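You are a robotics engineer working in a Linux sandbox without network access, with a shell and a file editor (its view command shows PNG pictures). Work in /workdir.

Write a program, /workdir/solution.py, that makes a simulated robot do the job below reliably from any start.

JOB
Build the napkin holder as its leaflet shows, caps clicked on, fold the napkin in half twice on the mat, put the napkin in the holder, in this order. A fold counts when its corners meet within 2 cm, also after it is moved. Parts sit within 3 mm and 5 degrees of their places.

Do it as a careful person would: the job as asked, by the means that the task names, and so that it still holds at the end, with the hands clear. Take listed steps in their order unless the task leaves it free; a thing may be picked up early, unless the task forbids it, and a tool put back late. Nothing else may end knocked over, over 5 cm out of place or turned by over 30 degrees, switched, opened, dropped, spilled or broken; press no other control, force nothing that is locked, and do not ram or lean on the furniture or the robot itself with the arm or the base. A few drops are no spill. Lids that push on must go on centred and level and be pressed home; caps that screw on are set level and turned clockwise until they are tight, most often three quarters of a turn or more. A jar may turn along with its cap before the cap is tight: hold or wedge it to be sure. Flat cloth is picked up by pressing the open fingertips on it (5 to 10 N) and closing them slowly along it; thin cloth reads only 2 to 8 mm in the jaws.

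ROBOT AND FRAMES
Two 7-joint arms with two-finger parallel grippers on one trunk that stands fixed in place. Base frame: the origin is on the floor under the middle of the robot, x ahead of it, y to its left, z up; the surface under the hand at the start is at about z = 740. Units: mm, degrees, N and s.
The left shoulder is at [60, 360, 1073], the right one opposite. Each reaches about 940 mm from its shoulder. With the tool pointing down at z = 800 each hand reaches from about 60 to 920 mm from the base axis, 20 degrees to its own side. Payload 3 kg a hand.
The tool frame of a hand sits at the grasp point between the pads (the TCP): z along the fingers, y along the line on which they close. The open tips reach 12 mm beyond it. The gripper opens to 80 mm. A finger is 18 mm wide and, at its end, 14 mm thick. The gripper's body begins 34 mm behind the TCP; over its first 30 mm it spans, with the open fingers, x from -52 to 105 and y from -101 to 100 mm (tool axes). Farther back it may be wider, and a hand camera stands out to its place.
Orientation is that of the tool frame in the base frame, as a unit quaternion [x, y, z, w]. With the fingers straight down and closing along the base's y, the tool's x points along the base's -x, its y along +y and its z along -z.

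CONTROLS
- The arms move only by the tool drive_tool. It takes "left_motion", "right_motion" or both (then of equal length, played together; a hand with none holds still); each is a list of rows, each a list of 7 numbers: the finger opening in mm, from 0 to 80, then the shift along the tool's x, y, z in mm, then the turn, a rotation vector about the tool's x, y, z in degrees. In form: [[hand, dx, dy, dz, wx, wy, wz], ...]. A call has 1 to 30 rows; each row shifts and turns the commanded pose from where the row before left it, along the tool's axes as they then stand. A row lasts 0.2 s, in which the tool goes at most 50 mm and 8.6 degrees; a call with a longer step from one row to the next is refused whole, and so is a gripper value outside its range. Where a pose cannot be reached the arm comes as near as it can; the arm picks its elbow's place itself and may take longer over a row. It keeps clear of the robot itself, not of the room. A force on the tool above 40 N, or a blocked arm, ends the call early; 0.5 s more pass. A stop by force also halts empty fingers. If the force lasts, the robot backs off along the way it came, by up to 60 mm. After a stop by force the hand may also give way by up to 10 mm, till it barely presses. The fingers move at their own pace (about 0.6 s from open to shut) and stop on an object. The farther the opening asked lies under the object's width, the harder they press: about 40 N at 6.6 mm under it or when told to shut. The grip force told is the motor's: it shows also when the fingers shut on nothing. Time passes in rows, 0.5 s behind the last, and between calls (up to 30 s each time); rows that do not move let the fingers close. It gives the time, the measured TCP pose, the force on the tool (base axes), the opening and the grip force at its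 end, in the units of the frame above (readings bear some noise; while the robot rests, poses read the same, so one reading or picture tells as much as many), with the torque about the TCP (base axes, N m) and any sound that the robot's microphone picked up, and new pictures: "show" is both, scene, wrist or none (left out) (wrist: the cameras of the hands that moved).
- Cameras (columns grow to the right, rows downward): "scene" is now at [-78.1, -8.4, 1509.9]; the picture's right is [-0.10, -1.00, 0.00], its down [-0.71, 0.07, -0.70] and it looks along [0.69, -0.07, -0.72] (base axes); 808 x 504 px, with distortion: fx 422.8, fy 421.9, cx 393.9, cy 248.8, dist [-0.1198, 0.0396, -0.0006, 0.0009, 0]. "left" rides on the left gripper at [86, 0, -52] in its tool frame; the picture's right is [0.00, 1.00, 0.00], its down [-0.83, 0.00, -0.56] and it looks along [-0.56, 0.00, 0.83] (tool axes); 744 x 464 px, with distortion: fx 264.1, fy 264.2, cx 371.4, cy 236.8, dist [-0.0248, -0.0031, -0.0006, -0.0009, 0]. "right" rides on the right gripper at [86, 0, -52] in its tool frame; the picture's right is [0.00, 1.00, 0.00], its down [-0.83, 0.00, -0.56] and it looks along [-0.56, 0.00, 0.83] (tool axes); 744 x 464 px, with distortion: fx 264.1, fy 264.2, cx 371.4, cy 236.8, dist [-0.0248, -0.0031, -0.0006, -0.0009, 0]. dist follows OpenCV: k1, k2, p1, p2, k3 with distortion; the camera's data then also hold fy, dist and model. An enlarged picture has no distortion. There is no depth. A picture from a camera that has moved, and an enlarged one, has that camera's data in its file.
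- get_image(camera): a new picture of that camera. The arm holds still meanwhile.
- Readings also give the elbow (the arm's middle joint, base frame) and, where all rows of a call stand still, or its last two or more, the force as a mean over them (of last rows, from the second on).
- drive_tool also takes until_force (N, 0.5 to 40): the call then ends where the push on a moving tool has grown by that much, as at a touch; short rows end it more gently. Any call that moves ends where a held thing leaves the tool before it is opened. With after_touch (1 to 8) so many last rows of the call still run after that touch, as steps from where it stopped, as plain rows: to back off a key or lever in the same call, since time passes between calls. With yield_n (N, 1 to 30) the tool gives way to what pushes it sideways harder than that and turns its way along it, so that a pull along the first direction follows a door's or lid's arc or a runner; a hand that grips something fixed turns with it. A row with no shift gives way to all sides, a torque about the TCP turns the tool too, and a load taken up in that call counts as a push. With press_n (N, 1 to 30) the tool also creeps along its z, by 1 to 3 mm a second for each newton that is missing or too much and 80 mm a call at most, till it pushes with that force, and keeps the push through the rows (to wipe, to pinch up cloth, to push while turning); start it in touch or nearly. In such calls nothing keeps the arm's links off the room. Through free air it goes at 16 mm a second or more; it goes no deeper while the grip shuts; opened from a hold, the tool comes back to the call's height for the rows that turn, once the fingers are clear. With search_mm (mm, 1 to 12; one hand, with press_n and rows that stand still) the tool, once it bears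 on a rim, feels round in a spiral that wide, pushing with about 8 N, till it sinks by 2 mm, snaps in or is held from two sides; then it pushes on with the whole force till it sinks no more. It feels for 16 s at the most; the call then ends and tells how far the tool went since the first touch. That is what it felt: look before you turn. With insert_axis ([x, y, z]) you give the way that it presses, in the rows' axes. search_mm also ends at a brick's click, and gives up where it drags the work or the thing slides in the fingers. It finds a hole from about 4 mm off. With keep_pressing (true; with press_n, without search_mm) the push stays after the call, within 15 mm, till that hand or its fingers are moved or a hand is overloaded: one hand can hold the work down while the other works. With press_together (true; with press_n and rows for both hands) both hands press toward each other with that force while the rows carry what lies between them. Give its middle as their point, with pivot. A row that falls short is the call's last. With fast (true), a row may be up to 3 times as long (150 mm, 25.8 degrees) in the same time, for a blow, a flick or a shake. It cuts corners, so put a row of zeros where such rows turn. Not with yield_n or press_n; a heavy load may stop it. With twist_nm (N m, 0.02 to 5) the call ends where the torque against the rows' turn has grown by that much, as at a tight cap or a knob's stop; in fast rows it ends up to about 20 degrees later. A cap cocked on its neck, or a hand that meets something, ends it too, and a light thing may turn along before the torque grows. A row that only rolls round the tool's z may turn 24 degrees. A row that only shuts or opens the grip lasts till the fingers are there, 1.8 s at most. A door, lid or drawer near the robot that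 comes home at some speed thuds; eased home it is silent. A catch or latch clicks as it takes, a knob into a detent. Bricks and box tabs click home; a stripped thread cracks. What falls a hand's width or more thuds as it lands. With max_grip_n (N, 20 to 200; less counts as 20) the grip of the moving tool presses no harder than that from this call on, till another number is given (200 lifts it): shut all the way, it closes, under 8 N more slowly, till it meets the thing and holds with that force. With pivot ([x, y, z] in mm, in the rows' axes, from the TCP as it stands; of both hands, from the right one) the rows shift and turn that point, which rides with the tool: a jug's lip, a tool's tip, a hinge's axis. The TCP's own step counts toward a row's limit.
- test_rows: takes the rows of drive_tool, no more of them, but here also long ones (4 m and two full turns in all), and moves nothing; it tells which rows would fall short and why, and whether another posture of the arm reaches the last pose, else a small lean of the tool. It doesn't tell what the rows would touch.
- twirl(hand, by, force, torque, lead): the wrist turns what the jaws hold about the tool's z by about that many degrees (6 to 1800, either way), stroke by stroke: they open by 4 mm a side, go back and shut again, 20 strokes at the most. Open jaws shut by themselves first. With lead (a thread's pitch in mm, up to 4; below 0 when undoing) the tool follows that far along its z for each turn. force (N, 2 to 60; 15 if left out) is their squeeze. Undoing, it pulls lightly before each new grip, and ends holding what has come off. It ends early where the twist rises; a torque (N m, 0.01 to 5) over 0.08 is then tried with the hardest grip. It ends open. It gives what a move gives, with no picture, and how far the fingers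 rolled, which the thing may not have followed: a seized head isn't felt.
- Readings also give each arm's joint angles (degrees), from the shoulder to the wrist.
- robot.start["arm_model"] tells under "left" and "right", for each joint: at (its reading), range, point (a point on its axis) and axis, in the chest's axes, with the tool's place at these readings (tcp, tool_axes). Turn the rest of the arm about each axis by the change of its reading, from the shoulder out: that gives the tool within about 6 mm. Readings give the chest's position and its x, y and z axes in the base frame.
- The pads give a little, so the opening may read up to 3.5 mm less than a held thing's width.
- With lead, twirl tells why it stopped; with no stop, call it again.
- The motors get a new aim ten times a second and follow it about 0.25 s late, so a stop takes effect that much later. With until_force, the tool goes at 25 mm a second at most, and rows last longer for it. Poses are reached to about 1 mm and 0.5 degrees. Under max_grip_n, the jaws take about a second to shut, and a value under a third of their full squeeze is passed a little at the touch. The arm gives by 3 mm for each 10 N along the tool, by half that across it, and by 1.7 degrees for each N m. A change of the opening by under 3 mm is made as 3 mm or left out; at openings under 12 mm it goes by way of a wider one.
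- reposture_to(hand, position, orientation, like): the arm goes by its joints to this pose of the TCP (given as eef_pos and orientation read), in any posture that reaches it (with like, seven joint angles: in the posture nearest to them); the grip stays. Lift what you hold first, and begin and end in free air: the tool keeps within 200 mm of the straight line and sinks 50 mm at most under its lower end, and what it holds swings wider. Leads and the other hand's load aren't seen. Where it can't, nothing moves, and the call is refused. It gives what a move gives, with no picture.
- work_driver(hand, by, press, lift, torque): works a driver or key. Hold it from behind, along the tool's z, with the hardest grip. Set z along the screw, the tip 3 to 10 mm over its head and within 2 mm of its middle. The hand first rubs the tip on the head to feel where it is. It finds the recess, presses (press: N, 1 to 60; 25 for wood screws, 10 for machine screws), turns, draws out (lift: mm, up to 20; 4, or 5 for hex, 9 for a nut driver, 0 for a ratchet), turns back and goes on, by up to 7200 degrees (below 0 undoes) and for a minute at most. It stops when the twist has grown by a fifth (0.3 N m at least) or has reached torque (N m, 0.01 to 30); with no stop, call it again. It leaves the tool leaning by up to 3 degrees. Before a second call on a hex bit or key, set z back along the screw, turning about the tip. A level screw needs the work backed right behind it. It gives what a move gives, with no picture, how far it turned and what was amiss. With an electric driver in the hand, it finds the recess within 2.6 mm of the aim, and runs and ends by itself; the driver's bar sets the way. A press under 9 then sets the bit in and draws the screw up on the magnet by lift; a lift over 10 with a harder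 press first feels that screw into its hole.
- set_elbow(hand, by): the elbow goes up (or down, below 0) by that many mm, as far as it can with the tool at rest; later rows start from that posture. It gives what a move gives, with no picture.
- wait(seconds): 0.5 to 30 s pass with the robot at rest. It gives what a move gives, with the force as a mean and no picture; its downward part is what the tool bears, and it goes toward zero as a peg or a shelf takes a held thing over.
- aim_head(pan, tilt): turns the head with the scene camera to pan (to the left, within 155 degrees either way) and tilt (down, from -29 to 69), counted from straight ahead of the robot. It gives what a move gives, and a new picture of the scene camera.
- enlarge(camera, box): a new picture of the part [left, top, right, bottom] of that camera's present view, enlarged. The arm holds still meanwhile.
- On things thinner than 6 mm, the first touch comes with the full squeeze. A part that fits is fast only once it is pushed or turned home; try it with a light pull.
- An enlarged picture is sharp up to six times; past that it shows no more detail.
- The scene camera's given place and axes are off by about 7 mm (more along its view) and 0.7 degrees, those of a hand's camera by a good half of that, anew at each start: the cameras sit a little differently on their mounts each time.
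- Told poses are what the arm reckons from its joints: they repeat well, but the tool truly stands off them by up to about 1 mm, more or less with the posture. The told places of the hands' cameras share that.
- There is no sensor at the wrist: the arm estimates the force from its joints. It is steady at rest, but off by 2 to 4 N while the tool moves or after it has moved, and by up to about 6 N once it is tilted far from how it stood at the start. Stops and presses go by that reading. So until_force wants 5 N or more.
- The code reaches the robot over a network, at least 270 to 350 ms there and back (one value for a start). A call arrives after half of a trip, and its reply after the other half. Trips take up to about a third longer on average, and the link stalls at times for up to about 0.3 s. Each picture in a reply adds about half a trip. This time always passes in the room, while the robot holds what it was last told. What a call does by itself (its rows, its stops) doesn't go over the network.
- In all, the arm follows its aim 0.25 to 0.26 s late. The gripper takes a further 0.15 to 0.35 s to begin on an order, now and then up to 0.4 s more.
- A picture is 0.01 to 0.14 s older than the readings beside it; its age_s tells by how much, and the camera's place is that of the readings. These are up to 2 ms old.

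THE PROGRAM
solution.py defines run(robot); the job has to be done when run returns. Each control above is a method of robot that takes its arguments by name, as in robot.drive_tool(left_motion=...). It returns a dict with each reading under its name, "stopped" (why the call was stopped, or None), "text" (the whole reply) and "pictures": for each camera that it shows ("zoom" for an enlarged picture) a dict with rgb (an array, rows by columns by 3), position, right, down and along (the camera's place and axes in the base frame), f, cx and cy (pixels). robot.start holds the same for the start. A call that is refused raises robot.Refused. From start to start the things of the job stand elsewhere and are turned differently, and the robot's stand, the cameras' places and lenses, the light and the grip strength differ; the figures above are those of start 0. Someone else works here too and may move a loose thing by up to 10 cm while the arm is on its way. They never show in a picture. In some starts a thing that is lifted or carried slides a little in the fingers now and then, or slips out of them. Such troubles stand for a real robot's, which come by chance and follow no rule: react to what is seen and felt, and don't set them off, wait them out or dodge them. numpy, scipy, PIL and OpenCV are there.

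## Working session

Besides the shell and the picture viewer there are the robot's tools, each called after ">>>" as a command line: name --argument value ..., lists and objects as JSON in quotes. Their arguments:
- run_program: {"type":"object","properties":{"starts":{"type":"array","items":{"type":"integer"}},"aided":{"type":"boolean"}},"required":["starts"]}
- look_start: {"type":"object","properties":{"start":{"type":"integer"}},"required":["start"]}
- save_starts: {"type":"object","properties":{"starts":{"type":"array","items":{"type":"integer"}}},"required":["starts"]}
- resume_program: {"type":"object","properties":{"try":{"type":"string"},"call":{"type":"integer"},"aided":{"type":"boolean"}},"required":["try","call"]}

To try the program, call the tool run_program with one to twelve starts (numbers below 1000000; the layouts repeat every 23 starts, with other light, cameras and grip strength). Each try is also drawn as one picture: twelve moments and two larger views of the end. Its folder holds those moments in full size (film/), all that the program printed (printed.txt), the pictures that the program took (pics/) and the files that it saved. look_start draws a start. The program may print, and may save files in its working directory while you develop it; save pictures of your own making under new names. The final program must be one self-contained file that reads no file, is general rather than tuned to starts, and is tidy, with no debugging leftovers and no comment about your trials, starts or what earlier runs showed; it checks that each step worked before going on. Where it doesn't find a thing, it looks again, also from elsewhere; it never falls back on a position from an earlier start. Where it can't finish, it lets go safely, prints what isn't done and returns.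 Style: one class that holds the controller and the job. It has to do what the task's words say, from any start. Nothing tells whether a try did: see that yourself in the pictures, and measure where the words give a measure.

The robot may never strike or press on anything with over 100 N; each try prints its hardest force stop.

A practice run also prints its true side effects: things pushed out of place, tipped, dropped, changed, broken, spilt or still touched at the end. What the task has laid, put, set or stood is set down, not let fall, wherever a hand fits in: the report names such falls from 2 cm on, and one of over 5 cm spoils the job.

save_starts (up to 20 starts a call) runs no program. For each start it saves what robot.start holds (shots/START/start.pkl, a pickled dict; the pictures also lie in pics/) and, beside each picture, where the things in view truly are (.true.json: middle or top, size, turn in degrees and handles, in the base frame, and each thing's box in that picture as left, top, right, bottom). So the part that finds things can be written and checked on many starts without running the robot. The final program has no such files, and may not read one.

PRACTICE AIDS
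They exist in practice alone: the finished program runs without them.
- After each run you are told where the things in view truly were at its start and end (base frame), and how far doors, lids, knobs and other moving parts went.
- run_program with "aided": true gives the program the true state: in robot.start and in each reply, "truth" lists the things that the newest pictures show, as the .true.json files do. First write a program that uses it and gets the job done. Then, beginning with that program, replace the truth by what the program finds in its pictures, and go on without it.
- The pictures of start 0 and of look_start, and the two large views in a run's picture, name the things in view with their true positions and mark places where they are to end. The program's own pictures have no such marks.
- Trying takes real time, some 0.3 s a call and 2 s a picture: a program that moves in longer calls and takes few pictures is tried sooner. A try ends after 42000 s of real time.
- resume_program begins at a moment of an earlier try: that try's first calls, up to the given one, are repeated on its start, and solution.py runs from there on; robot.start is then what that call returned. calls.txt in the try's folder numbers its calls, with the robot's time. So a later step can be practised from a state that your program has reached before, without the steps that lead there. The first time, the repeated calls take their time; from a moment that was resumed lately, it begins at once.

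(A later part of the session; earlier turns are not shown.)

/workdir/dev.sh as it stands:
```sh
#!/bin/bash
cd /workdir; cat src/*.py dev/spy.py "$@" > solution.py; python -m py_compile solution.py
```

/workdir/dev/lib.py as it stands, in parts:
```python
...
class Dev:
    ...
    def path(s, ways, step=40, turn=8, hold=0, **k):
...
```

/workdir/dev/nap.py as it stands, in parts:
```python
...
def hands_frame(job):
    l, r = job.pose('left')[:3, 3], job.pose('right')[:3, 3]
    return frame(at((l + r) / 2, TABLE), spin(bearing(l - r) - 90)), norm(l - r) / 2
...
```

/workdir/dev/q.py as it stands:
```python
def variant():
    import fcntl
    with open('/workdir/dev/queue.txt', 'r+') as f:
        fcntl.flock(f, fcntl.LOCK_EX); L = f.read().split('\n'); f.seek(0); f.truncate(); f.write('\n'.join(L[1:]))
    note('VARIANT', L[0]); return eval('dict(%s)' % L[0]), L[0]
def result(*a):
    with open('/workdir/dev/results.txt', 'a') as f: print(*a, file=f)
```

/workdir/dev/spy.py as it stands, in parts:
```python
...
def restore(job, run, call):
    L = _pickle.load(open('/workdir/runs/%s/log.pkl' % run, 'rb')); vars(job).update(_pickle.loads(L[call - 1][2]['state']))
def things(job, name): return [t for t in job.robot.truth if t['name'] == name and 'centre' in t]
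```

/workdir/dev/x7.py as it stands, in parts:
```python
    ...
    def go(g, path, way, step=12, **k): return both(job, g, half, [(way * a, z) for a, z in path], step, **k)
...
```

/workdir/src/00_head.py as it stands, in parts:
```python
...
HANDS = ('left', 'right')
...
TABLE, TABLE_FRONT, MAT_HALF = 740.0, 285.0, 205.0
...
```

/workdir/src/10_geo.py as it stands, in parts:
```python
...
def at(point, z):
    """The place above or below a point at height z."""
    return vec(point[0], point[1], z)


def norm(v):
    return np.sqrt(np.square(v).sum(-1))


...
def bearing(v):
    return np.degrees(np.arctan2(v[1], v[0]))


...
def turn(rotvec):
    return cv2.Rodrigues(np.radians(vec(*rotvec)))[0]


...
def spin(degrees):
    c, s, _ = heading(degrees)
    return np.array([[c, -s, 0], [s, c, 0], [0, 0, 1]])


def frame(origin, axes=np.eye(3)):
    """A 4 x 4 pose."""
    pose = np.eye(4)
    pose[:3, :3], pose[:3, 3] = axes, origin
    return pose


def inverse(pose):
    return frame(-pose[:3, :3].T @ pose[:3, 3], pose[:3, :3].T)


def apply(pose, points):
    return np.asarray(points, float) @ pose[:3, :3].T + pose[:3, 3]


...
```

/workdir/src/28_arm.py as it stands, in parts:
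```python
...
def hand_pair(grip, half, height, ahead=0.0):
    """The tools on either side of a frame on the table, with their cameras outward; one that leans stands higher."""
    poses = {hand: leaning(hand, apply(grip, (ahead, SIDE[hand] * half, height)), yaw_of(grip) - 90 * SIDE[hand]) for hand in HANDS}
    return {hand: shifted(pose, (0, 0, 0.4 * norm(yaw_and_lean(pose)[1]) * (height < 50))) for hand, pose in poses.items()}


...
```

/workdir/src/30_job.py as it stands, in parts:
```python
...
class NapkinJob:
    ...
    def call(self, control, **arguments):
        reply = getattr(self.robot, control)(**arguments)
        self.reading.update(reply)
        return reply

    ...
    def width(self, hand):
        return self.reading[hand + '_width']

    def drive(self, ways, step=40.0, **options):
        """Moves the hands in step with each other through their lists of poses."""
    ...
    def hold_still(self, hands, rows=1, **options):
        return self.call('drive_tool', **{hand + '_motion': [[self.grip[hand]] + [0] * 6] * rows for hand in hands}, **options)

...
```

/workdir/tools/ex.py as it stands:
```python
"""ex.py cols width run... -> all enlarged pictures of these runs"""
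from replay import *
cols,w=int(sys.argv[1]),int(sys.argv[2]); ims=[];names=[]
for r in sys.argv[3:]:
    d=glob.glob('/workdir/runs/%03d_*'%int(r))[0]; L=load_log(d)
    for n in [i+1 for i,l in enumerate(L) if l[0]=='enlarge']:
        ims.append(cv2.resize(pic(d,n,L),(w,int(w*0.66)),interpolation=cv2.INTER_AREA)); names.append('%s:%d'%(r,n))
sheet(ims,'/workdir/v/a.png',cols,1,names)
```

>>> resume_program --try "031_start89" --call 72 --aided true

```text
start 89: the program ran to its end; ended at 239 s after 24 calls; force stops 1, the hardest at 51 N; side effects: plaid napkin is still touched; picture: runs/074_start89/film.png
truly, at the start (base frame, mm): holder middle [583.0, -13.0, 768.0], turned -89.0 degrees; snowflake panel middle [632.0, -189.0, 764.0], turned -1.0 degrees; lettered panel middle [632.0, -225.0, 764.0], turned -1.0 degrees; snowflake panel middle [631.0, -261.0, 764.0], turned -1.0 degrees; lettered panel middle [631.0, -297.0, 764.0], turned -1.0 degrees; snow cap middle [798.0, -160.0, 750.0], turned -34.0 degrees; snow cap middle [748.0, 88.0, 750.0], turned -34.0 degrees; snow cap middle [804.0, -2.0, 750.0], turned -66.0 degrees; snow cap middle [756.0, -130.0, 750.0], turned -89.0 degrees; napkin middle [740.0, 377.0, 741.0], its own corners [[532.0, 490.0, 741.0], [624.0, 170.0, 741.0], [946.0, 269.0, 741.0], [857.0, 575.0, 741.0]], 98% lying open; mat top [710.0, 360.0, 740.0], turned 90.0 degrees; holder top [583.0, -13.0, 748.0], turned 91.0 degrees; panel rest middle [632.0, -243.0, 748.0], turned -91.0 degrees; long snowflake arm middle [585.0, -372.0, 746.0], turned -3.0 degrees; long snowflake arm middle [735.0, -372.0, 746.0], turned 3.0 degrees; long snowflake arm middle [585.0, -438.0, 746.0], turned 1.0 degrees
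truly, at the end (base frame, mm): holder middle [583.0, -13.0, 768.0], turned -89.0 degrees; snowflake panel middle [632.0, -189.0, 764.0], turned -1.0 degrees; lettered panel middle [632.0, -225.0, 764.0], turned -1.0 degrees; snow cap middle [798.0, -160.0, 750.0], turned -34.0 degrees; snow cap middle [748.0, 88.0, 750.0], turned -34.0 degrees; snow cap middle [804.0, -2.0, 750.0], turned -66.0 degrees; snow cap middle [756.0, -130.0, 750.0], turned -89.0 degrees; napkin middle [552.0, 196.0, 847.0], its own corners [[580.0, 129.0, 774.0], [558.0, 143.0, 799.0], [555.0, 141.0, 804.0], [580.0, 141.0, 776.0]], 11% lying open; mat top [710.0, 360.0, 740.0], turned 90.0 degrees; holder top [583.0, -13.0, 748.0], turned 91.0 degrees
calls 24 time 239
```

```bash
cd /workdir; cat dev/results.txt; cd tools; python ex.py 4 380 71 72 73 74
```

```text
s=83,st=[(80,14,6)],F=20,ins=(17,17),tests=[('long',1),('long',-1)] | [160 135 133 150] t38 H[185 152 147 165] x[ 4 -6 -8 10] w 4.8 2.9 
      l 1 [164 123 115 150] e64  l -1 [162 132 129 138] e51
s=70,st=[(80,14,6)],F=20,ins=(17,17),tests=[('long',1),('long',-1)] | [167 164 163 161] t6 H[229 229 229 228] x[ 167 -164 -163  161] w 0.0 0.0 
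      l 1 [242  69  67 237] e331  l -1 [ 21 287 285  16] e331
s=69,st=[(80,14,6)],F=20,ins=(17,17),tests=[('long',1),('long',-1)] | [146 131 131 132] t40 H[169 147 144 143] x[  1  -1 -11   4] w 2.8 3.1 
      l 1 [145 118 115 129] e35  l -1 [142 122 123 104] e42
s=89,st=[(80,14,6)],F=20,ins=(17,17),tests=[('long',1),('long',-1)] | [167 127 124 159] t22 H[183 149 143 175] x[ -2  -9 -16  -1] w 0.0 3.6 
      l 1 [162 120 112 155] e50  l -1 [ 93 123 119  78] e47
```

View /workdir/v/a.png

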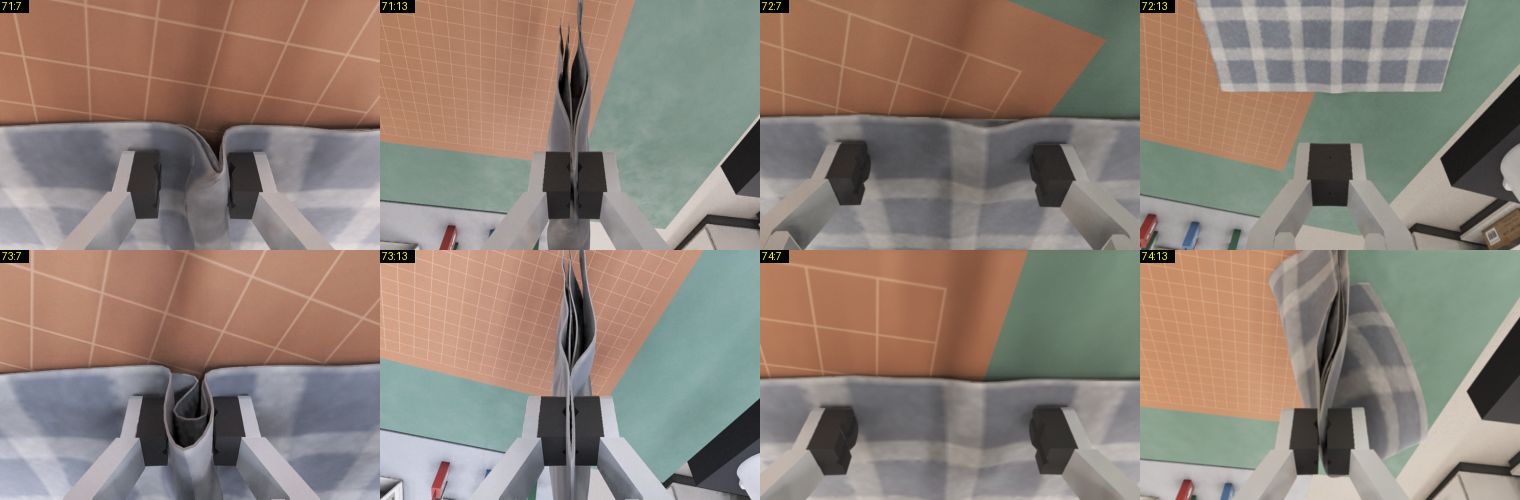

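```bash
cd /workdir/tools; for r in 54 55 56 57 60; do grep -h VARIANT ../runs/0${r}_*/spy.txt; done; python ex.py 4 380 56 57 60
```

```text
#0 VARIANT run='031_start83',call=62,ins=(19,1)
#0 VARIANT run='031_start83',call=62,ins=(19,8)
#0 VARIANT run='031_start83',call=62,ins=(14,26)
#0 VARIANT s=83,st=[(42,16,6),(80,14,8)]
#0 VARIANT s=83,st=[(42,0,0)],rg=(38,26,14)
```

View /workdir/v/a.png

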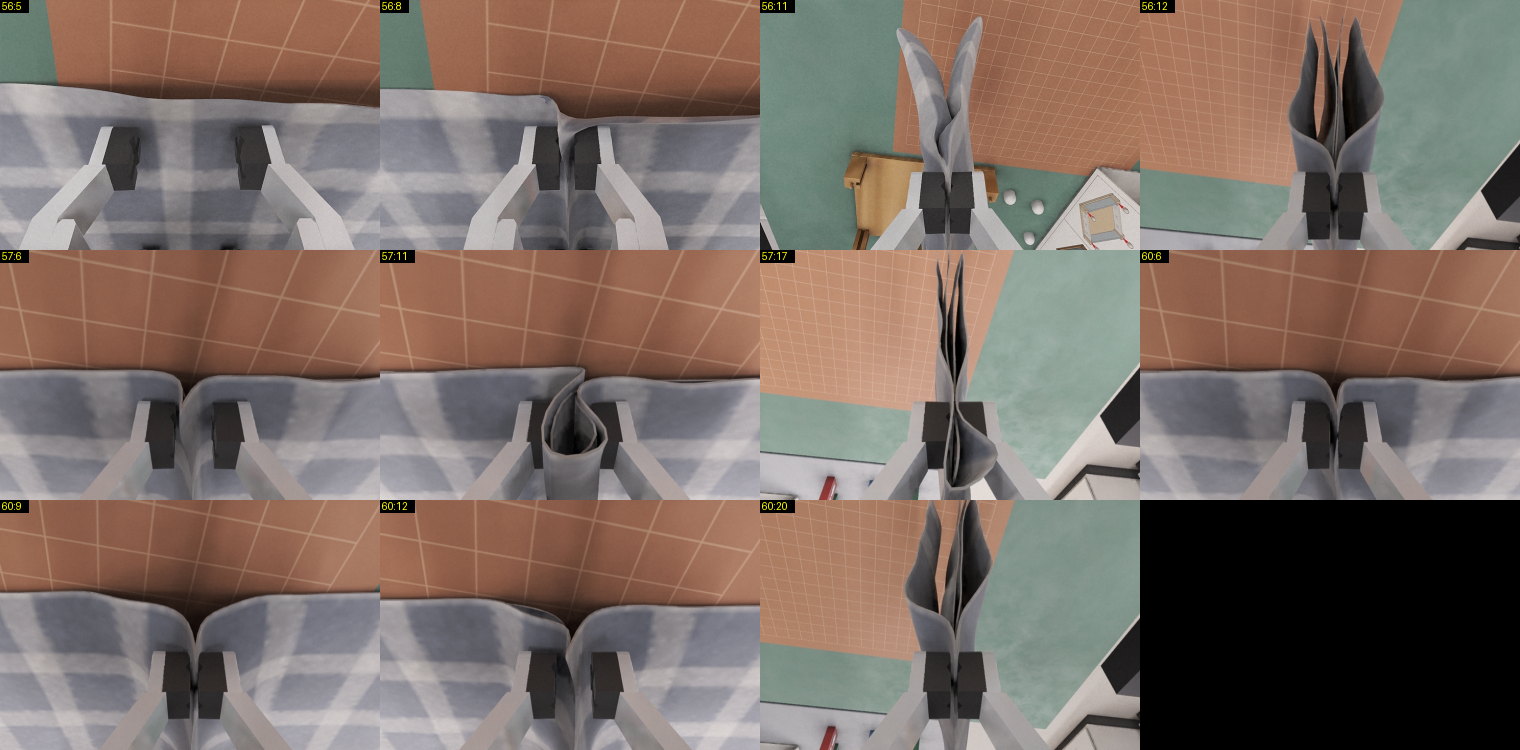

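```bash
cd /workdir && cat > dev/xl.py <<'E'
STATES = {83: 62, 69: 63, 70: 65, 68: 65, 89: 72, 71: 52, 81: 61, 74: 51}
I = lambda a: np.round(a).astype(int)
def corners(job, g):
    job.call('get_image', camera='scene'); t = things(job, 'napkin')[0]; job.top = t['top_z'] - TABLE; return apply(inverse(g), np.array(t['own_corners'], float))
def jaws(job, gs, F, hands=HANDS):
    r = job.call('drive_tool', **{h + '_motion': [[float(g)] + [0] * 6 for g in gs] for h in hands}, **({'press_n': F} if F else {})); job.grip.update(dict.fromkeys(hands, float(gs[-1])))
    if r['stopped']: job.stops = getattr(job, 'stops', '') + ' STOP(%s)' % r['stopped'][:25]
    return r
def pair(job, grip, half, path, step=15, **k):
    """path of (ahead, height[, pitch]); pitch > 0 lowers the finger on the +x side"""
    def pose(h, a, z, p=0):
        P = hand_pair(grip, half, z, a)[h]; return frame(P[:3, 3], turn(grip[:3, 1] * p) @ P[:3, :3])
    return job.drive({h: [pose(h, *s) for s in path] for h in HANDS}, step=step, **k)
def ramp(a, b, rate=4.2): return list(np.linspace(a, b, max(1, round(abs(a - b) / rate)) + 1)[1:])
def tilt(job, grip): return ' '.join('%.2f' % np.degrees(-job.pose(h)[2, 1] * np.sign(job.pose(h)[:3, 1] @ grip[:3, 0])) for h in HANDS)
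def begin():
    v, name = variant(); job = _JOB[0]; restore(job, '031_start%d' % v['s'], STATES[v['s']]); base, half = hands_frame(job); C = corners(job, base)
    free = np.sign(C[0, 1]); i1, i2 = v.get('ins', (17, 17)); half = (166 - i1 - i2) / 2
    a, b = C[C[:, 0] > C[:, 0].mean()].mean(0), C[C[:, 0] < C[:, 0].mean()].mean(0)
    grip = base @ frame(at((a + b) / 2, 0), spin(bearing(a - b))) @ frame((v.get('dx', 0), -free * (i1 + half), 0))
    return v, name, grip, half, 'left' if free > 0 else 'right'
E
cat > dev/x12.py <<'E'
def main(job):
    v, name, grip, half, fh = begin(); op, p, F = v['op'], v['p'], v.get('F', 8); job.grip = dict.fromkeys(HANDS, float(op)); out = [name]
    shot = lambda: job.call('enlarge', camera=fh, box=[252, 220, 492, 378])
    pair(job, grip, half, [(0, 35, p), (0, 17, p)], 25); pair(job, grip, half, [(0, 16, p)]); C = corners(job, grip); out += ['| tilt', tilt(job, grip)]
    jaws(job, [op] * 6, F); out += ['>', tilt(job, grip)]; g = op
    for gap in v.get('gaps', (58, 36, 14)):
        jaws(job, ramp(g, gap) + [gap], F); g = gap; shot(); out += ['g%d' % gap, I(np.abs(C[:, 0]) - np.abs(corners(job, grip)[:, 0]))]
    pair(job, grip, half, [(0, 20, p)], 3); jaws(job, [0] * 3, 0); pair(job, grip, half, [(0, 110), (0, 230)]); job.hold_still(HANDS, 3); shot()
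    Z = corners(job, grip); result(*out, 'H', I(job.pose('left')[2, 3] - TABLE - Z[:, 2]), 'w', job.width('left'), job.width('right'), getattr(job, 'stops', ''))
E
./dev.sh dev/nap.py dev/q.py dev/xl.py dev/x12.py; : > dev/results.txt; cat > dev/queue.txt <<'E'
s=83,op=80,p=0.7
s=83,op=80,p=0
s=83,op=80,p=-0.7
E
```

```text
(no output)
```

>>> resume_program --try "031_start83" --call 62 --aided true

```text
start 83: the program ran to its end; ended at 203 s after 20 calls; force stops 0; side effects: plaid napkin is still touched; picture: runs/075_start83/film.png
truly, at the start (base frame, mm): holder middle [559.0, -82.0, 768.0], turned -89.0 degrees; snowflake panel middle [642.0, -272.0, 764.0], turned -12.0 degrees; lettered panel middle [635.0, -307.0, 764.0], turned -12.0 degrees; snowflake panel middle [627.0, -343.0, 764.0], turned -12.0 degrees; lettered panel middle [620.0, -378.0, 764.0], turned -12.0 degrees; snow cap middle [728.0, -23.0, 750.0], turned -96.0 degrees; snow cap middle [792.0, -44.0, 750.0], turned 73.0 degrees; snow cap middle [817.0, -157.0, 750.0], turned -86.0 degrees; snow cap middle [785.0, -285.0, 750.0], turned -114.0 degrees; napkin middle [763.0, 321.0, 741.0], its own corners [[564.0, 449.0, 741.0], [633.0, 123.0, 741.0], [961.0, 199.0, 741.0], [894.0, 511.0, 741.0]], 98% lying open; mat top [710.0, 260.0, 740.0], turned 90.0 degrees; holder top [559.0, -82.0, 748.0], turned 91.0 degrees; panel rest middle [631.0, -325.0, 748.0], turned -102.0 degrees; long snowflake arm middle [585.0, -472.0, 746.0], turned -3.0 degrees; long snowflake arm middle [585.0, -538.0, 746.0], turned 1.0 degrees; long snowflake arm middle [735.0, -472.0, 746.0], turned 3.0 degrees
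truly, at the end (base frame, mm): holder middle [559.0, -82.0, 768.0], turned -89.0 degrees; snow cap middle [728.0, -23.0, 750.0], turned -96.0 degrees; snow cap middle [792.0, -44.0, 750.0], turned 73.0 degrees; snow cap middle [817.0, -157.0, 750.0], turned -86.0 degrees; napkin middle [563.0, 222.0, 899.0], its own corners [[584.0, 164.0, 798.0], [580.0, 148.0, 820.0], [577.0, 144.0, 823.0], [591.0, 147.0, 826.0]], 6% lying open; mat top [710.0, 260.0, 740.0], turned 90.0 degrees; holder top [559.0, -82.0, 748.0], turned 91.0 degrees
calls 20 time 202
```

>>> resume_program --try "031_start83" --call 62 --aided true

```text
start 83: the program ran to its end; ended at 202 s after 20 calls; force stops 0; side effects: plaid napkin is still touched; picture: runs/076_start83/film.png
truly, at the start (base frame, mm): holder middle [559.0, -82.0, 768.0], turned -89.0 degrees; snowflake panel middle [642.0, -272.0, 764.0], turned -12.0 degrees; lettered panel middle [635.0, -307.0, 764.0], turned -12.0 degrees; snowflake panel middle [627.0, -343.0, 764.0], turned -12.0 degrees; lettered panel middle [620.0, -378.0, 764.0], turned -12.0 degrees; snow cap middle [728.0, -23.0, 750.0], turned -96.0 degrees; snow cap middle [792.0, -44.0, 750.0], turned 73.0 degrees; snow cap middle [817.0, -157.0, 750.0], turned -86.0 degrees; snow cap middle [785.0, -285.0, 750.0], turned -114.0 degrees; napkin middle [763.0, 321.0, 741.0], its own corners [[564.0, 449.0, 741.0], [633.0, 123.0, 741.0], [961.0, 199.0, 741.0], [894.0, 511.0, 741.0]], 98% lying open; mat top [710.0, 260.0, 740.0], turned 90.0 degrees; holder top [559.0, -82.0, 748.0], turned 91.0 degrees; panel rest middle [631.0, -325.0, 748.0], turned -102.0 degrees; long snowflake arm middle [585.0, -472.0, 746.0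], turned -3.0 degrees; long snowflake arm middle [585.0, -538.0, 746.0], turned 1.0 degrees; long snowflake arm middle [735.0, -472.0, 746.0], turned 3.0 degrees
truly, at the end (base frame, mm): holder middle [559.0, -82.0, 768.0], turned -89.0 degrees; snow cap middle [728.0, -23.0, 750.0], turned -96.0 degrees; snow cap middle [792.0, -44.0, 750.0], turned 73.0 degrees; snow cap middle [817.0, -157.0, 750.0], turned -86.0 degrees; napkin middle [566.0, 225.0, 897.0], its own corners [[581.0, 176.0, 789.0], [579.0, 145.0, 820.0], [573.0, 142.0, 822.0], [589.0, 148.0, 826.0]], 6% lying open; mat top [710.0, 260.0, 740.0], turned 90.0 degrees; holder top [559.0, -82.0, 748.0], turned 91.0 degrees
calls 20 time 201
```

>>> resume_program --try "031_start83" --call 62 --aided true

```text
start 83: the program ran to its end; ended at 197 s after 20 calls; force stops 0; side effects: plaid napkin is still touched; picture: runs/077_start83/film.png
truly, at the start (base frame, mm): holder middle [559.0, -82.0, 768.0], turned -89.0 degrees; snowflake panel middle [642.0, -272.0, 764.0], turned -12.0 degrees; lettered panel middle [635.0, -307.0, 764.0], turned -12.0 degrees; snowflake panel middle [627.0, -343.0, 764.0], turned -12.0 degrees; lettered panel middle [620.0, -378.0, 764.0], turned -12.0 degrees; snow cap middle [728.0, -23.0, 750.0], turned -96.0 degrees; snow cap middle [792.0, -44.0, 750.0], turned 73.0 degrees; snow cap middle [817.0, -157.0, 750.0], turned -86.0 degrees; snow cap middle [785.0, -285.0, 750.0], turned -114.0 degrees; napkin middle [763.0, 321.0, 741.0], its own corners [[564.0, 449.0, 741.0], [633.0, 123.0, 741.0], [961.0, 199.0, 741.0], [894.0, 511.0, 741.0]], 98% lying open; mat top [710.0, 260.0, 740.0], turned 90.0 degrees; holder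 top [559.0, -82.0, 748.0], turned 91.0 degrees; panel rest middle [631.0, -325.0, 748.0], turned -102.0 degrees; long snowflake arm middle [585.0, -472.0, 746.0], turned -3.0 degrees; long snowflake arm middle [585.0, -538.0, 746.0], turned 1.0 degrees; long snowflake arm middle [735.0, -472.0, 746.0], turned 3.0 degrees
truly, at the end (base frame, mm): holder middle [559.0, -82.0, 768.0], turned -89.0 degrees; snow cap middle [728.0, -23.0, 750.0], turned -96.0 degrees; snow cap middle [792.0, -44.0, 750.0], turned 73.0 degrees; snow cap middle [817.0, -157.0, 750.0], turned -86.0 degrees; napkin middle [563.0, 231.0, 893.0], its own corners [[578.0, 184.0, 785.0], [576.0, 150.0, 816.0], [573.0, 145.0, 822.0], [583.0, 170.0, 804.0]], 6% lying open; mat top [710.0, 260.0, 740.0], turned 90.0 degrees; holder top [559.0, -82.0, 748.0], turned 91.0 degrees
calls 20 time 196
```

```bash
cd /workdir; cat dev/results.txt; cd tools; python ex.py 4 380 75 76 77
```

```text
s=83,op=80,p=0.7 | tilt 0.63 0.63 > 0.31 0.06 g58 [ 9 12 12  9] g36 [19 22 22 19] g14 [26 31 30 31] H [172 150 147 144] w 2.9 3.5 
s=83,op=80,p=0 | tilt 0.07 -0.10 > -0.00 -0.10 g58 [10 12 12 10] g36 [20 23 22 21] g14 [23 33 33 31] H [181 150 148 144] w 4.8 3.5 
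s=83,op=80,p=-0.7 | tilt -0.88 -0.70 > -0.47 -0.23 g58 [10 12 12 11] g36 [20 23 23 21] g14 [ 8 30 30 15] H [185 154 148 166] w 4.8 3.2  STOP(stopped in row 6 (right h)
```

View /workdir/v/a.png

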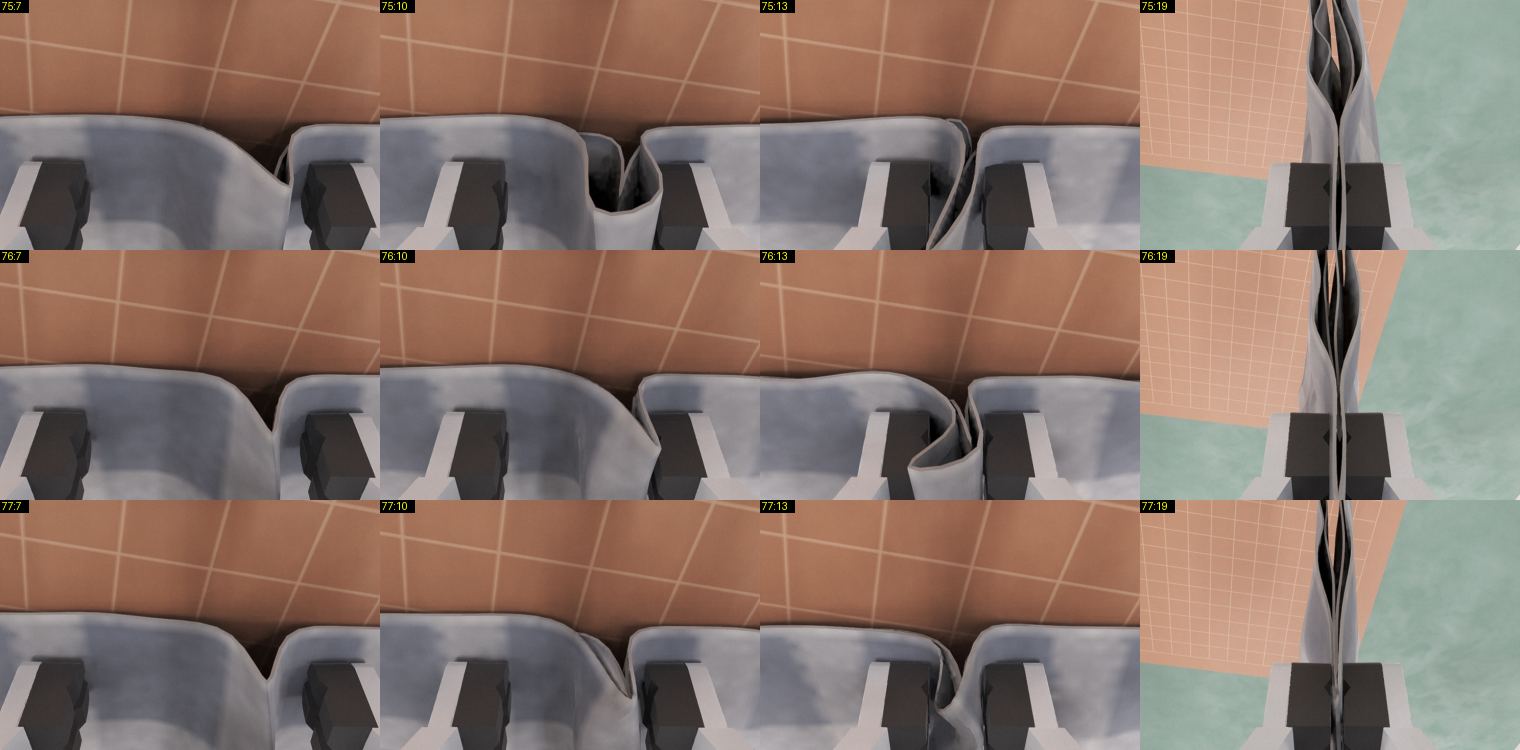

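```bash
cd /workdir && cat > dev/x13.py <<'E'
def main(job):
    v, name, grip, half, fh = begin(); p, F = v.get('p', 0.2), v.get('F', 7); job.grip = dict.fromkeys(HANDS, float(v['st'][0][0])); out = [name, '|']
    ch = 'left' if fh == 'right' else 'right'; shot = lambda h=fh: job.call('enlarge', camera=h, box=[252, 230, 492, 388])
    pair(job, grip, half, [(0, 35, p), (0, 17, p)], 25); pair(job, grip, half, [(0, 16, p)]); C = corners(job, grip)
    for k, (op, gap) in enumerate(v['st']):
        if k: jaws(job, [op] * 3, 0); pair(job, grip, half, [(0, 16, p)], 5)
        jaws(job, [op] * 6 + ramp(op, gap) + [gap], F); shot(); out += ['g%d' % gap, I(np.abs(C[:, 0]) - np.abs(corners(job, grip)[:, 0]))]
        pair(job, grip, half, [(0, 14 + v.get('lift', 5), p)], 3)
    shot(ch); jaws(job, [0] * 3, 0); pair(job, grip, half, [(0, 110), (0, 230)]); job.hold_still(HANDS, 3); shot(); shot(ch)
    Z = corners(job, grip); h = job.pose('left')[2, 3] - TABLE - Z[:, 2]; out += ['H', I(h), 'w', job.width('left'), job.width('right'), getattr(job, 'stops', '')]
    H = float(np.median(h)); tail = [(85, 78), (30, 32), (0, 20)]; path = [(H + 123, H + 2), (H + 53, H - 20), (H - 17, H - 38)] + tail
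    for way in v.get('ways', (1,)):
        g = frame((450 if way > 0 else 670, 235, TABLE)); go = lambda P, s: pair(job, g, half, [(way * a, z) for a, z in P], s)
        go([(path[0][0], 210), path[0]], 20); job.hold_still(HANDS, 4); go(path[1:], 12); Z = corners(job, g)
        out += ['lay', way, I(np.abs(Z[:, 0])), 'e%d' % max(norm(a - b) for a in Z for b in Z)]
        if way > 0 and len(v.get('ways', (1,))) > 1: go([(60, 110), (110, 210)], 20)
    result(*out)
E
./dev.sh dev/nap.py dev/q.py dev/xl.py dev/x13.py; : > dev/results.txt; cat > dev/queue.txt <<'E'
s=83,st=[(42,16),(48,12)]
s=70,st=[(42,16),(48,12)]
s=69,st=[(42,16),(48,12)]
E
```

```text
(no output)
```

>>> resume_program --try "031_start83" --call 62 --aided true

```text
start 83: the program ran to its end; ended at 208 s after 25 calls; force stops 0; side effects: plaid napkin is still touched; picture: runs/078_start83/film.png
truly, at the start (base frame, mm): holder middle [559.0, -82.0, 768.0], turned -89.0 degrees; snowflake panel middle [642.0, -272.0, 764.0], turned -12.0 degrees; lettered panel middle [635.0, -307.0, 764.0], turned -12.0 degrees; snowflake panel middle [627.0, -343.0, 764.0], turned -12.0 degrees; lettered panel middle [620.0, -378.0, 764.0], turned -12.0 degrees; snow cap middle [728.0, -23.0, 750.0], turned -96.0 degrees; snow cap middle [792.0, -44.0, 750.0], turned 73.0 degrees; snow cap middle [817.0, -157.0, 750.0], turned -86.0 degrees; snow cap middle [785.0, -285.0, 750.0], turned -114.0 degrees; napkin middle [763.0, 321.0, 741.0], its own corners [[564.0, 449.0, 741.0], [633.0, 123.0, 741.0], [961.0, 199.0, 741.0], [894.0, 511.0, 741.0]], 98% lying open; mat top [710.0, 260.0, 740.0], turned 90.0 degrees; holder top [559.0, -82.0, 748.0], turned 91.0 degrees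; panel rest middle [631.0, -325.0, 748.0], turned -102.0 degrees; long snowflake arm middle [585.0, -472.0, 746.0], turned -3.0 degrees; long snowflake arm middle [585.0, -538.0, 746.0], turned 1.0 degrees; long snowflake arm middle [735.0, -472.0, 746.0], turned 3.0 degrees
truly, at the end (base frame, mm): holder middle [559.0, -82.0, 768.0], turned -89.0 degrees; snow cap middle [728.0, -23.0, 750.0], turned -96.0 degrees; snow cap middle [792.0, -44.0, 750.0], turned 73.0 degrees; snow cap middle [817.0, -157.0, 750.0], turned -86.0 degrees; napkin middle [511.0, 235.0, 746.0], its own corners [[602.0, 167.0, 741.0], [597.0, 164.0, 741.0], [576.0, 146.0, 741.0], [595.0, 167.0, 742.0]], 25% lying open; mat top [710.0, 260.0, 740.0], turned 90.0 degrees; holder top [559.0, -82.0, 748.0], turned 91.0 degrees
calls 25 time 208
```

>>> resume_program --try "031_start70" --call 65 --aided true

```text
start 70: the program ran to its end; ended at 229 s after 25 calls; force stops 0; side effects: plaid napkin is still touched; picture: runs/079_start70/film.png
truly, at the start (base frame, mm): holder middle [623.0, 5.0, 768.0], turned -85.0 degrees; snowflake panel middle [591.0, -191.0, 764.0], turned -7.0 degrees; lettered panel middle [587.0, -227.0, 764.0], turned -7.0 degrees; snowflake panel middle [582.0, -263.0, 764.0], turned -7.0 degrees; lettered panel middle [578.0, -299.0, 764.0], turned -7.0 degrees; snow cap middle [791.0, -140.0, 750.0], turned -171.0 degrees; snow cap middle [801.0, 12.0, 750.0], turned -178.0 degrees; snow cap middle [788.0, -36.0, 750.0], turned -100.0 degrees; snow cap middle [792.0, -245.0, 750.0], turned 100.0 degrees; napkin middle [692.0, 365.0, 741.0], its own corners [[490.0, 489.0, 741.0], [567.0, 164.0, 741.0], [893.0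, 248.0, 741.0], [818.0, 558.0, 741.0]], 98% lying open; mat top [710.0, 360.0, 740.0], turned 90.0 degrees; holder top [623.0, 5.0, 748.0], turned 95.0 degrees; panel rest middle [584.0, -245.0, 748.0], turned -97.0 degrees; long snowflake arm middle [585.0, -372.0, 746.0], turned -3.0 degrees; long snowflake arm middle [585.0, -438.0, 746.0], turned 1.0 degrees; long snowflake arm middle [735.0, -372.0, 746.0], turned 3.0 degrees
truly, at the end (base frame, mm): holder middle [623.0, 5.0, 768.0], turned -85.0 degrees; snowflake panel middle [591.0, -191.0, 764.0], turned -7.0 degrees; lettered panel middle [587.0, -227.0, 764.0], turned -7.0 degrees; snowflake panel middle [582.0, -263.0, 764.0], turned -7.0 degrees; lettered panel middle [578.0, -299.0, 764.0], turned -7.0 degrees; snow cap middle [801.0, 12.0, 750.0], turned -178.0 degrees; snow cap middle [788.0, -36.0, 750.0], turned -100.0 degrees; snow cap middle [792.0, -245.0, 750.0], turned 100.0 degrees; napkin middle [520.0, 223.0, 743.0], its own corners [[601.0, 143.0, 741.0], [599.0, 143.0, 741.0], [588.0, 140.0, 741.0], [595.0, 144.0, 743.0]], 25% lying open; mat top [710.0, 360.0, 740.0], turned 90.0 degrees; holder top [623.0, 5.0, 748.0], turned 95.0 degrees; panel rest middle [584.0, -245.0, 748.0], turned -97.0 degrees
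calls 25 time 229
```

>>> resume_program --try "031_start69" --call 63 --aided true

```text
start 69: the program ran to its end; ended at 200 s after 25 calls; force stops 0; side effects: plaid napkin is still touched; picture: runs/080_start69/film.png
truly, at the start (base frame, mm): holder middle [559.0, -224.0, 768.0], turned -90.0 degrees; snowflake panel middle [542.0, -397.0, 764.0], turned -5.0 degrees; lettered panel middle [539.0, -433.0, 764.0], turned -5.0 degrees; snowflake panel middle [536.0, -469.0, 764.0], turned -5.0 degrees; lettered panel middle [533.0, -505.0, 764.0], turned -5.0 degrees; snow cap middle [799.0, -343.0, 750.0], turned -120.0 degrees; snow cap middle [808.0, -161.0, 750.0], turned -72.0 degrees; snow cap middle [744.0, -294.0, 750.0], turned -70.0 degrees; snow cap middle [723.0, -126.0, 750.0], turned 54.0 degrees; napkin middle [725.0, 180.0, 741.0], its own corners [[540.0, 328.0, 741.0], [576.0, -4.0, 741.0], [910.0, 40.0, 741.0], [874.0, 356.0, 741.0]], 98% lying open; mat top [710.0, 110.0, 740.0], turned 90.0 degrees; holder top [559.0, -224.0, 748.0], turned 90.0 degrees; panel rest middle [537.0, -451.0, 748.0], turned -95.0 degrees; long snowflake arm middle [585.0, -622.0, 746.0], turned -3.0 degrees
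truly, at the end (base frame, mm): holder middle [559.0, -224.0, 768.0], turned -90.0 degrees; snow cap middle [808.0, -161.0, 750.0], turned -72.0 degrees; snow cap middle [744.0, -294.0, 750.0], turned -70.0 degrees; snow cap middle [723.0, -126.0, 750.0], turned 54.0 degrees; napkin middle [519.0, 231.0, 743.0], its own corners [[610.0, 153.0, 741.0], [607.0, 167.0, 741.0], [597.0, 164.0, 741.0], [597.0, 151.0, 743.0]], 25% lying open; mat top [710.0, 110.0, 740.0], turned 90.0 degrees; holder top [559.0, -224.0, 748.0], turned 90.0 degrees; snowflake ornament pack middle [650.0, 610.0, 778.0], turned -84.0 degrees; penguin ornament pack middle [750.0, 610.0, 778.0], turned -87.0 degrees
calls 25 time 200
```

```bash
cd /workdir; cat dev/results.txt; cd tools; python ex.py 5 330 78 79 80
```

```text
s=83,st=[(42,16),(48,12)] | g16 [13 15 15 13] g12 [22 28 28 23] H [167 165 147 155] w 2.9 3.2  lay 1 [152 147 126 145] e33
s=70,st=[(42,16),(48,12)] | g16 [12 15 16 13] g12 [14 23 22 14] H [166 167 163 158] w 2.2 3.2  lay 1 [151 149 138 145] e13
s=69,st=[(42,16),(48,12)] | g16 [11 15 15 12] g12 [13 24 24 13] H [167 168 165 161] w 3.4 3.1  lay 1 [160 157 147 147] e18
```

View /workdir/v/a.png

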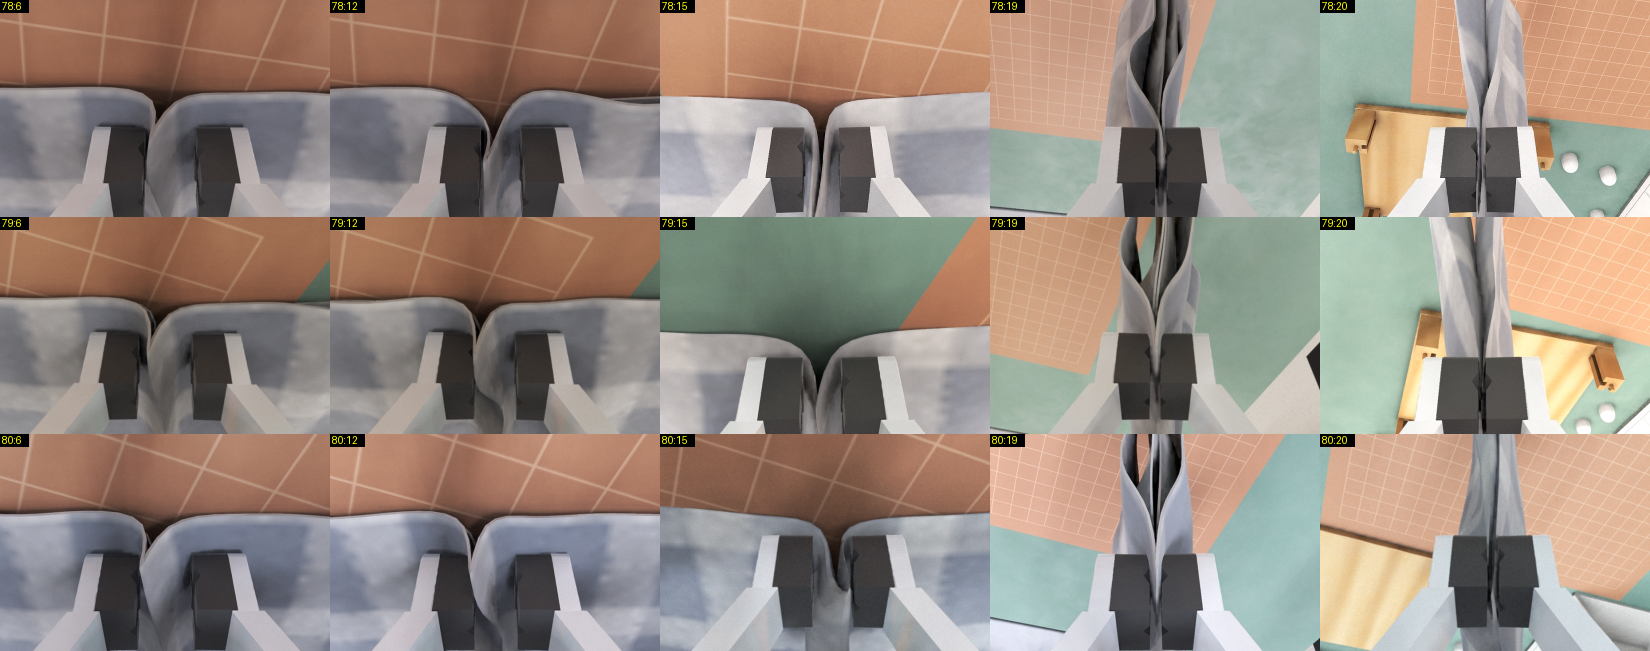

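```bash
cd /workdir && cat > dev/x14.py <<'E'
def main(job):
    v, name = variant(); restore(job, v['run'], v['call']); job.grip = dict.fromkeys(HANDS, 0.0); grip, half = hands_frame(job); result(name)
    fh = v.get('fh', 'right'); shot = lambda h=fh: job.call('enlarge', camera=h, box=[222, 200, 522, 398]); g = frame((450, 235, TABLE))
    for pitch, kind in v['t']:
        P = lambda path, s: pair(job, g, half, [(a, z, -p) for a, z, p in path], s)
        P([(200, 230, pitch)], 20); job.hold_still(HANDS, 5); Z = corners(job, g); h = job.pose('left')[2, 3] - TABLE - Z[:, 2]; shot()
        H = float(np.median(h)); e = min(pitch, 22)
        path = {'long': [(H + 123, H + 2, pitch), (H + 53, H - 20, pitch), (H - 17, H - 38, pitch), (85, 85, min(pitch, 45)), (30, 40, e), (0, 24, e)],
                'short': [(H + 22, H + 7, pitch), (H - 23, H - 20, pitch), (85, 85, min(pitch, 45)), (30, 40, e), (0, 24, e)]}[kind]
        P([(path[0][0], 210, pitch), path[0]], 20); job.hold_still(HANDS, 4); P(path[1:], 12); Z = corners(job, g)
        result('   ', pitch, kind, 'H', I(h), 'lay', I(Z[:, 0]), I(Z[:, 1]), 'e%d' % max(norm(a - b) for a in Z for b in Z), 'w', job.width('left'), job.width('right'))
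        P([(60, 110, e), (110, 210, e)], 20)
E
./dev.sh dev/nap.py dev/q.py dev/xl.py dev/x14.py; : > dev/results.txt; sed -n 15,22p runs/078_start83/calls.txt | cut -c1-100; cat > dev/queue.txt <<'E'
run='078_start83',call=18,t=[(30,'long'),(60,'long'),(60,'short'),(0,'long')]
E
```

```text
15 44.2 s drive_tool
16 44.5 s get_image
17 45.1 s get_image
18 47.5 s drive_tool
19 49.3 s drive_tool
20 53.4 s drive_tool
21 55.8 s drive_tool
22 56.9 s drive_tool
```

>>> resume_program --try "078_start83" --call 18 --aided true

```text
start 83: the program ran to its end; ended at 137 s after 39 calls; force stops 0; side effects: none; picture: runs/081_start83/film.png
truly, at the start (base frame, mm): holder middle [559.0, -82.0, 768.0], turned -89.0 degrees; snowflake panel middle [642.0, -272.0, 764.0], turned -12.0 degrees; lettered panel middle [635.0, -307.0, 764.0], turned -12.0 degrees; snowflake panel middle [627.0, -343.0, 764.0], turned -12.0 degrees; lettered panel middle [620.0, -378.0, 764.0], turned -12.0 degrees; snow cap middle [728.0, -23.0, 750.0], turned -96.0 degrees; snow cap middle [792.0, -44.0, 750.0], turned 73.0 degrees; snow cap middle [817.0, -157.0, 750.0], turned -86.0 degrees; snow cap middle [785.0, -285.0, 750.0], turned -114.0 degrees; napkin middle [763.0, 321.0, 741.0], its own corners [[564.0, 449.0, 741.0], [633.0, 123.0, 741.0], [961.0, 199.0, 741.0], [894.0, 511.0, 741.0]], 98% lying open; mat top [710.0, 260.0, 740.0], turned 90.0 degrees; holder top [559.0, -82.0, 748.0], turned 91.0 degrees; panel rest middle [631.0, -325.0, 748.0], turned -102.0 degrees; long snowflake arm middle [585.0, -472.0, 746.0], turned -3.0 degrees; long snowflake arm middle [585.0, -538.0, 746.0], turned 1.0 degrees; long snowflake arm middle [735.0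, -472.0, 746.0], turned 3.0 degrees
truly, at the end (base frame, mm): holder middle [559.0, -82.0, 768.0], turned -89.0 degrees; snowflake panel middle [642.0, -272.0, 764.0], turned -12.0 degrees; lettered panel middle [635.0, -307.0, 764.0], turned -12.0 degrees; snowflake panel middle [627.0, -343.0, 764.0], turned -12.0 degrees; lettered panel middle [620.0, -378.0, 764.0], turned -12.0 degrees; snow cap middle [728.0, -23.0, 750.0], turned -96.0 degrees; snow cap middle [792.0, -44.0, 750.0], turned 73.0 degrees; snow cap middle [817.0, -157.0, 750.0], turned -86.0 degrees; snow cap middle [785.0, -285.0, 750.0], turned -114.0 degrees; napkin middle [763.0, 321.0, 741.0], its own corners [[564.0, 449.0, 741.0], [633.0, 123.0, 741.0], [961.0, 199.0, 741.0], [894.0, 511.0, 741.0]], 98% lying open; mat top [710.0, 260.0, 740.0], turned 90.0 degrees; holder top [559.0, -82.0, 748.0], turned 91.0 degrees; star ornament pack middle [550.0, 760.0, 778.0], turned -90.0 degrees
calls 39 time 137
```

```bash
cd /workdir; cat dev/results.txt; ls runs | tail -2
```

```text
run='078_start83',call=18,t=[(30,'long'),(60,'long'),(60,'short'),(0,'long')]
    30 long H [229 229 229 229] lay [114 183 511 444] [ 214 -112  -36  276] e469 w 0.0 0.0
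    60 long H [230 230 230 230] lay [114 183 511 444] [ 214 -112  -36  276] e469 w 0.0 0.0
    60 short H [229 229 229 229] lay [114 183 511 444] [ 214 -112  -36  276] e469 w 0.0 0.0
    0 long H [229 229 229 229] lay [114 183 511 444] [ 214 -112  -36  276] e469 w 0.0 0.0
080_start69
081_start83
```

```bash
cd /workdir && cat >> dev/xl.py <<'E'
def spread(Z): return max(norm(a - b) for a in Z for b in Z)
def lays(job, half, tests, fh, way=1):
    g = frame((450, 235, TABLE))
    for n, (pitch, kind) in enumerate(tests):
        P = lambda path, s: pair(job, g, half, [(a, z, -p) for a, z, p in path], s)
        P([(200, 220, pitch)], 20); job.hold_still(HANDS, 4); Z = corners(job, g); h = job.pose('left')[2, 3] - TABLE - Z[:, 2]; job.call('enlarge', camera=fh, box=[222, 200, 522, 398])
        H = float(np.median(h)); e = min(pitch, 22)
        path = {'long': [(H + 123, H + 2, pitch), (H + 53, H - 20, pitch), (H - 17, H - 38, pitch), (85, 85, min(pitch, 45)), (30, 40, e), (0, 24, e)],
                'short': [(H + 22, H + 7, pitch), (H - 23, H - 20, pitch), (85, 85, min(pitch, 45)), (30, 40, e), (0, 24, e)]}[kind]
        P([(path[0][0], 205, pitch), path[0]], 20); job.hold_still(HANDS, 4); P(path[1:], 12); Z = corners(job, g)
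        result('   ', pitch, kind, 'H', I(h), 'lay', I(Z[:, 0]), I(Z[:, 1]), 'e%d' % spread(Z), 'w', job.width('left'), job.width('right'))
        if n + 1 < len(tests): P([(60, 110, e), (110, 210, e)], 20)
E
python - <<'E'
s=open('/workdir/dev/x13.py').read()
i=s.index("    H = float(np.median(h))")
open('/workdir/dev/x13.py','w').write(s[:i]+"    result(*out); lays(job, half, v.get('t', [(0, 'long')]), fh)\n")
E
./dev.sh dev/nap.py dev/q.py dev/xl.py dev/x13.py; : > dev/results.txt; cat > dev/queue.txt <<'E'
s=83,st=[(42,16),(48,12)],t=[(30,'long'),(60,'long'),(60,'short'),(0,'long')]
E
```

```text
(no output)
```

>>> resume_program --try "031_start83" --call 62 --aided true

```text
start 83: the program ran to its end; ended at 274 s after 56 calls; force stops 0; side effects: plaid napkin is still touched; picture: runs/082_start83/film.png
truly, at the start (base frame, mm): holder middle [559.0, -82.0, 768.0], turned -89.0 degrees; snowflake panel middle [642.0, -272.0, 764.0], turned -12.0 degrees; lettered panel middle [635.0, -307.0, 764.0], turned -12.0 degrees; snowflake panel middle [627.0, -343.0, 764.0], turned -12.0 degrees; lettered panel middle [620.0, -378.0, 764.0], turned -12.0 degrees; snow cap middle [728.0, -23.0, 750.0], turned -96.0 degrees; snow cap middle [792.0, -44.0, 750.0], turned 73.0 degrees; snow cap middle [817.0, -157.0, 750.0], turned -86.0 degrees; snow cap middle [785.0, -285.0, 750.0], turned -114.0 degrees; napkin middle [763.0, 321.0, 741.0], its own corners [[564.0, 449.0, 741.0], [633.0, 123.0, 741.0], [961.0, 199.0, 741.0], [894.0, 511.0, 741.0]], 98% lying open; mat top [710.0, 260.0, 740.0], turned 90.0 degrees; holder top [559.0, -82.0, 748.0], turned 91.0 degrees; panel rest middle [631.0, -325.0, 748.0], turned -102.0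 degrees; long snowflake arm middle [585.0, -472.0, 746.0], turned -3.0 degrees; long snowflake arm middle [585.0, -538.0, 746.0], turned 1.0 degrees; long snowflake arm middle [735.0, -472.0, 746.0], turned 3.0 degrees
truly, at the end (base frame, mm): holder middle [559.0, -82.0, 768.0], turned -89.0 degrees; snow cap middle [728.0, -23.0, 750.0], turned -96.0 degrees; snow cap middle [792.0, -44.0, 750.0], turned 73.0 degrees; snow cap middle [817.0, -157.0, 750.0], turned -86.0 degrees; napkin middle [510.0, 234.0, 746.0], its own corners [[601.0, 165.0, 741.0], [599.0, 162.0, 741.0], [572.0, 144.0, 741.0], [589.0, 164.0, 743.0]], 24% lying open; mat top [710.0, 260.0, 740.0], turned 90.0 degrees; holder top [559.0, -82.0, 748.0], turned 91.0 degrees
calls 56 time 273
```

```bash
cd /workdir; cat dev/results.txt; cd tools; python ex.py 5 330 82
```

```text
s=83,st=[(42,16),(48,12)],t=[(30,'long'),(60,'long'),(60,'short'),(0,'long')] | g16 [13 15 15 13] g12 [22 28 28 23] H [167 165 149 156] w 3.8 3.8 
    30 long H [163 163 147 147] lay [158 155 133 144] [-70 -74 -90 -73] e32 w 3.8 3.5
    60 long H [158 158 142 140] lay [156 152 130 137] [-72 -79 -95 -79] e34 w 3.8 3.5
    60 short H [156 158 142 138] lay [158 155 129 144] [-71 -76 -93 -74] e36 w 3.8 3.5
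    0 long H [170 169 150 155] lay [150 148 122 139] [-70 -73 -91 -71] e35 w 3.8 3.5
```

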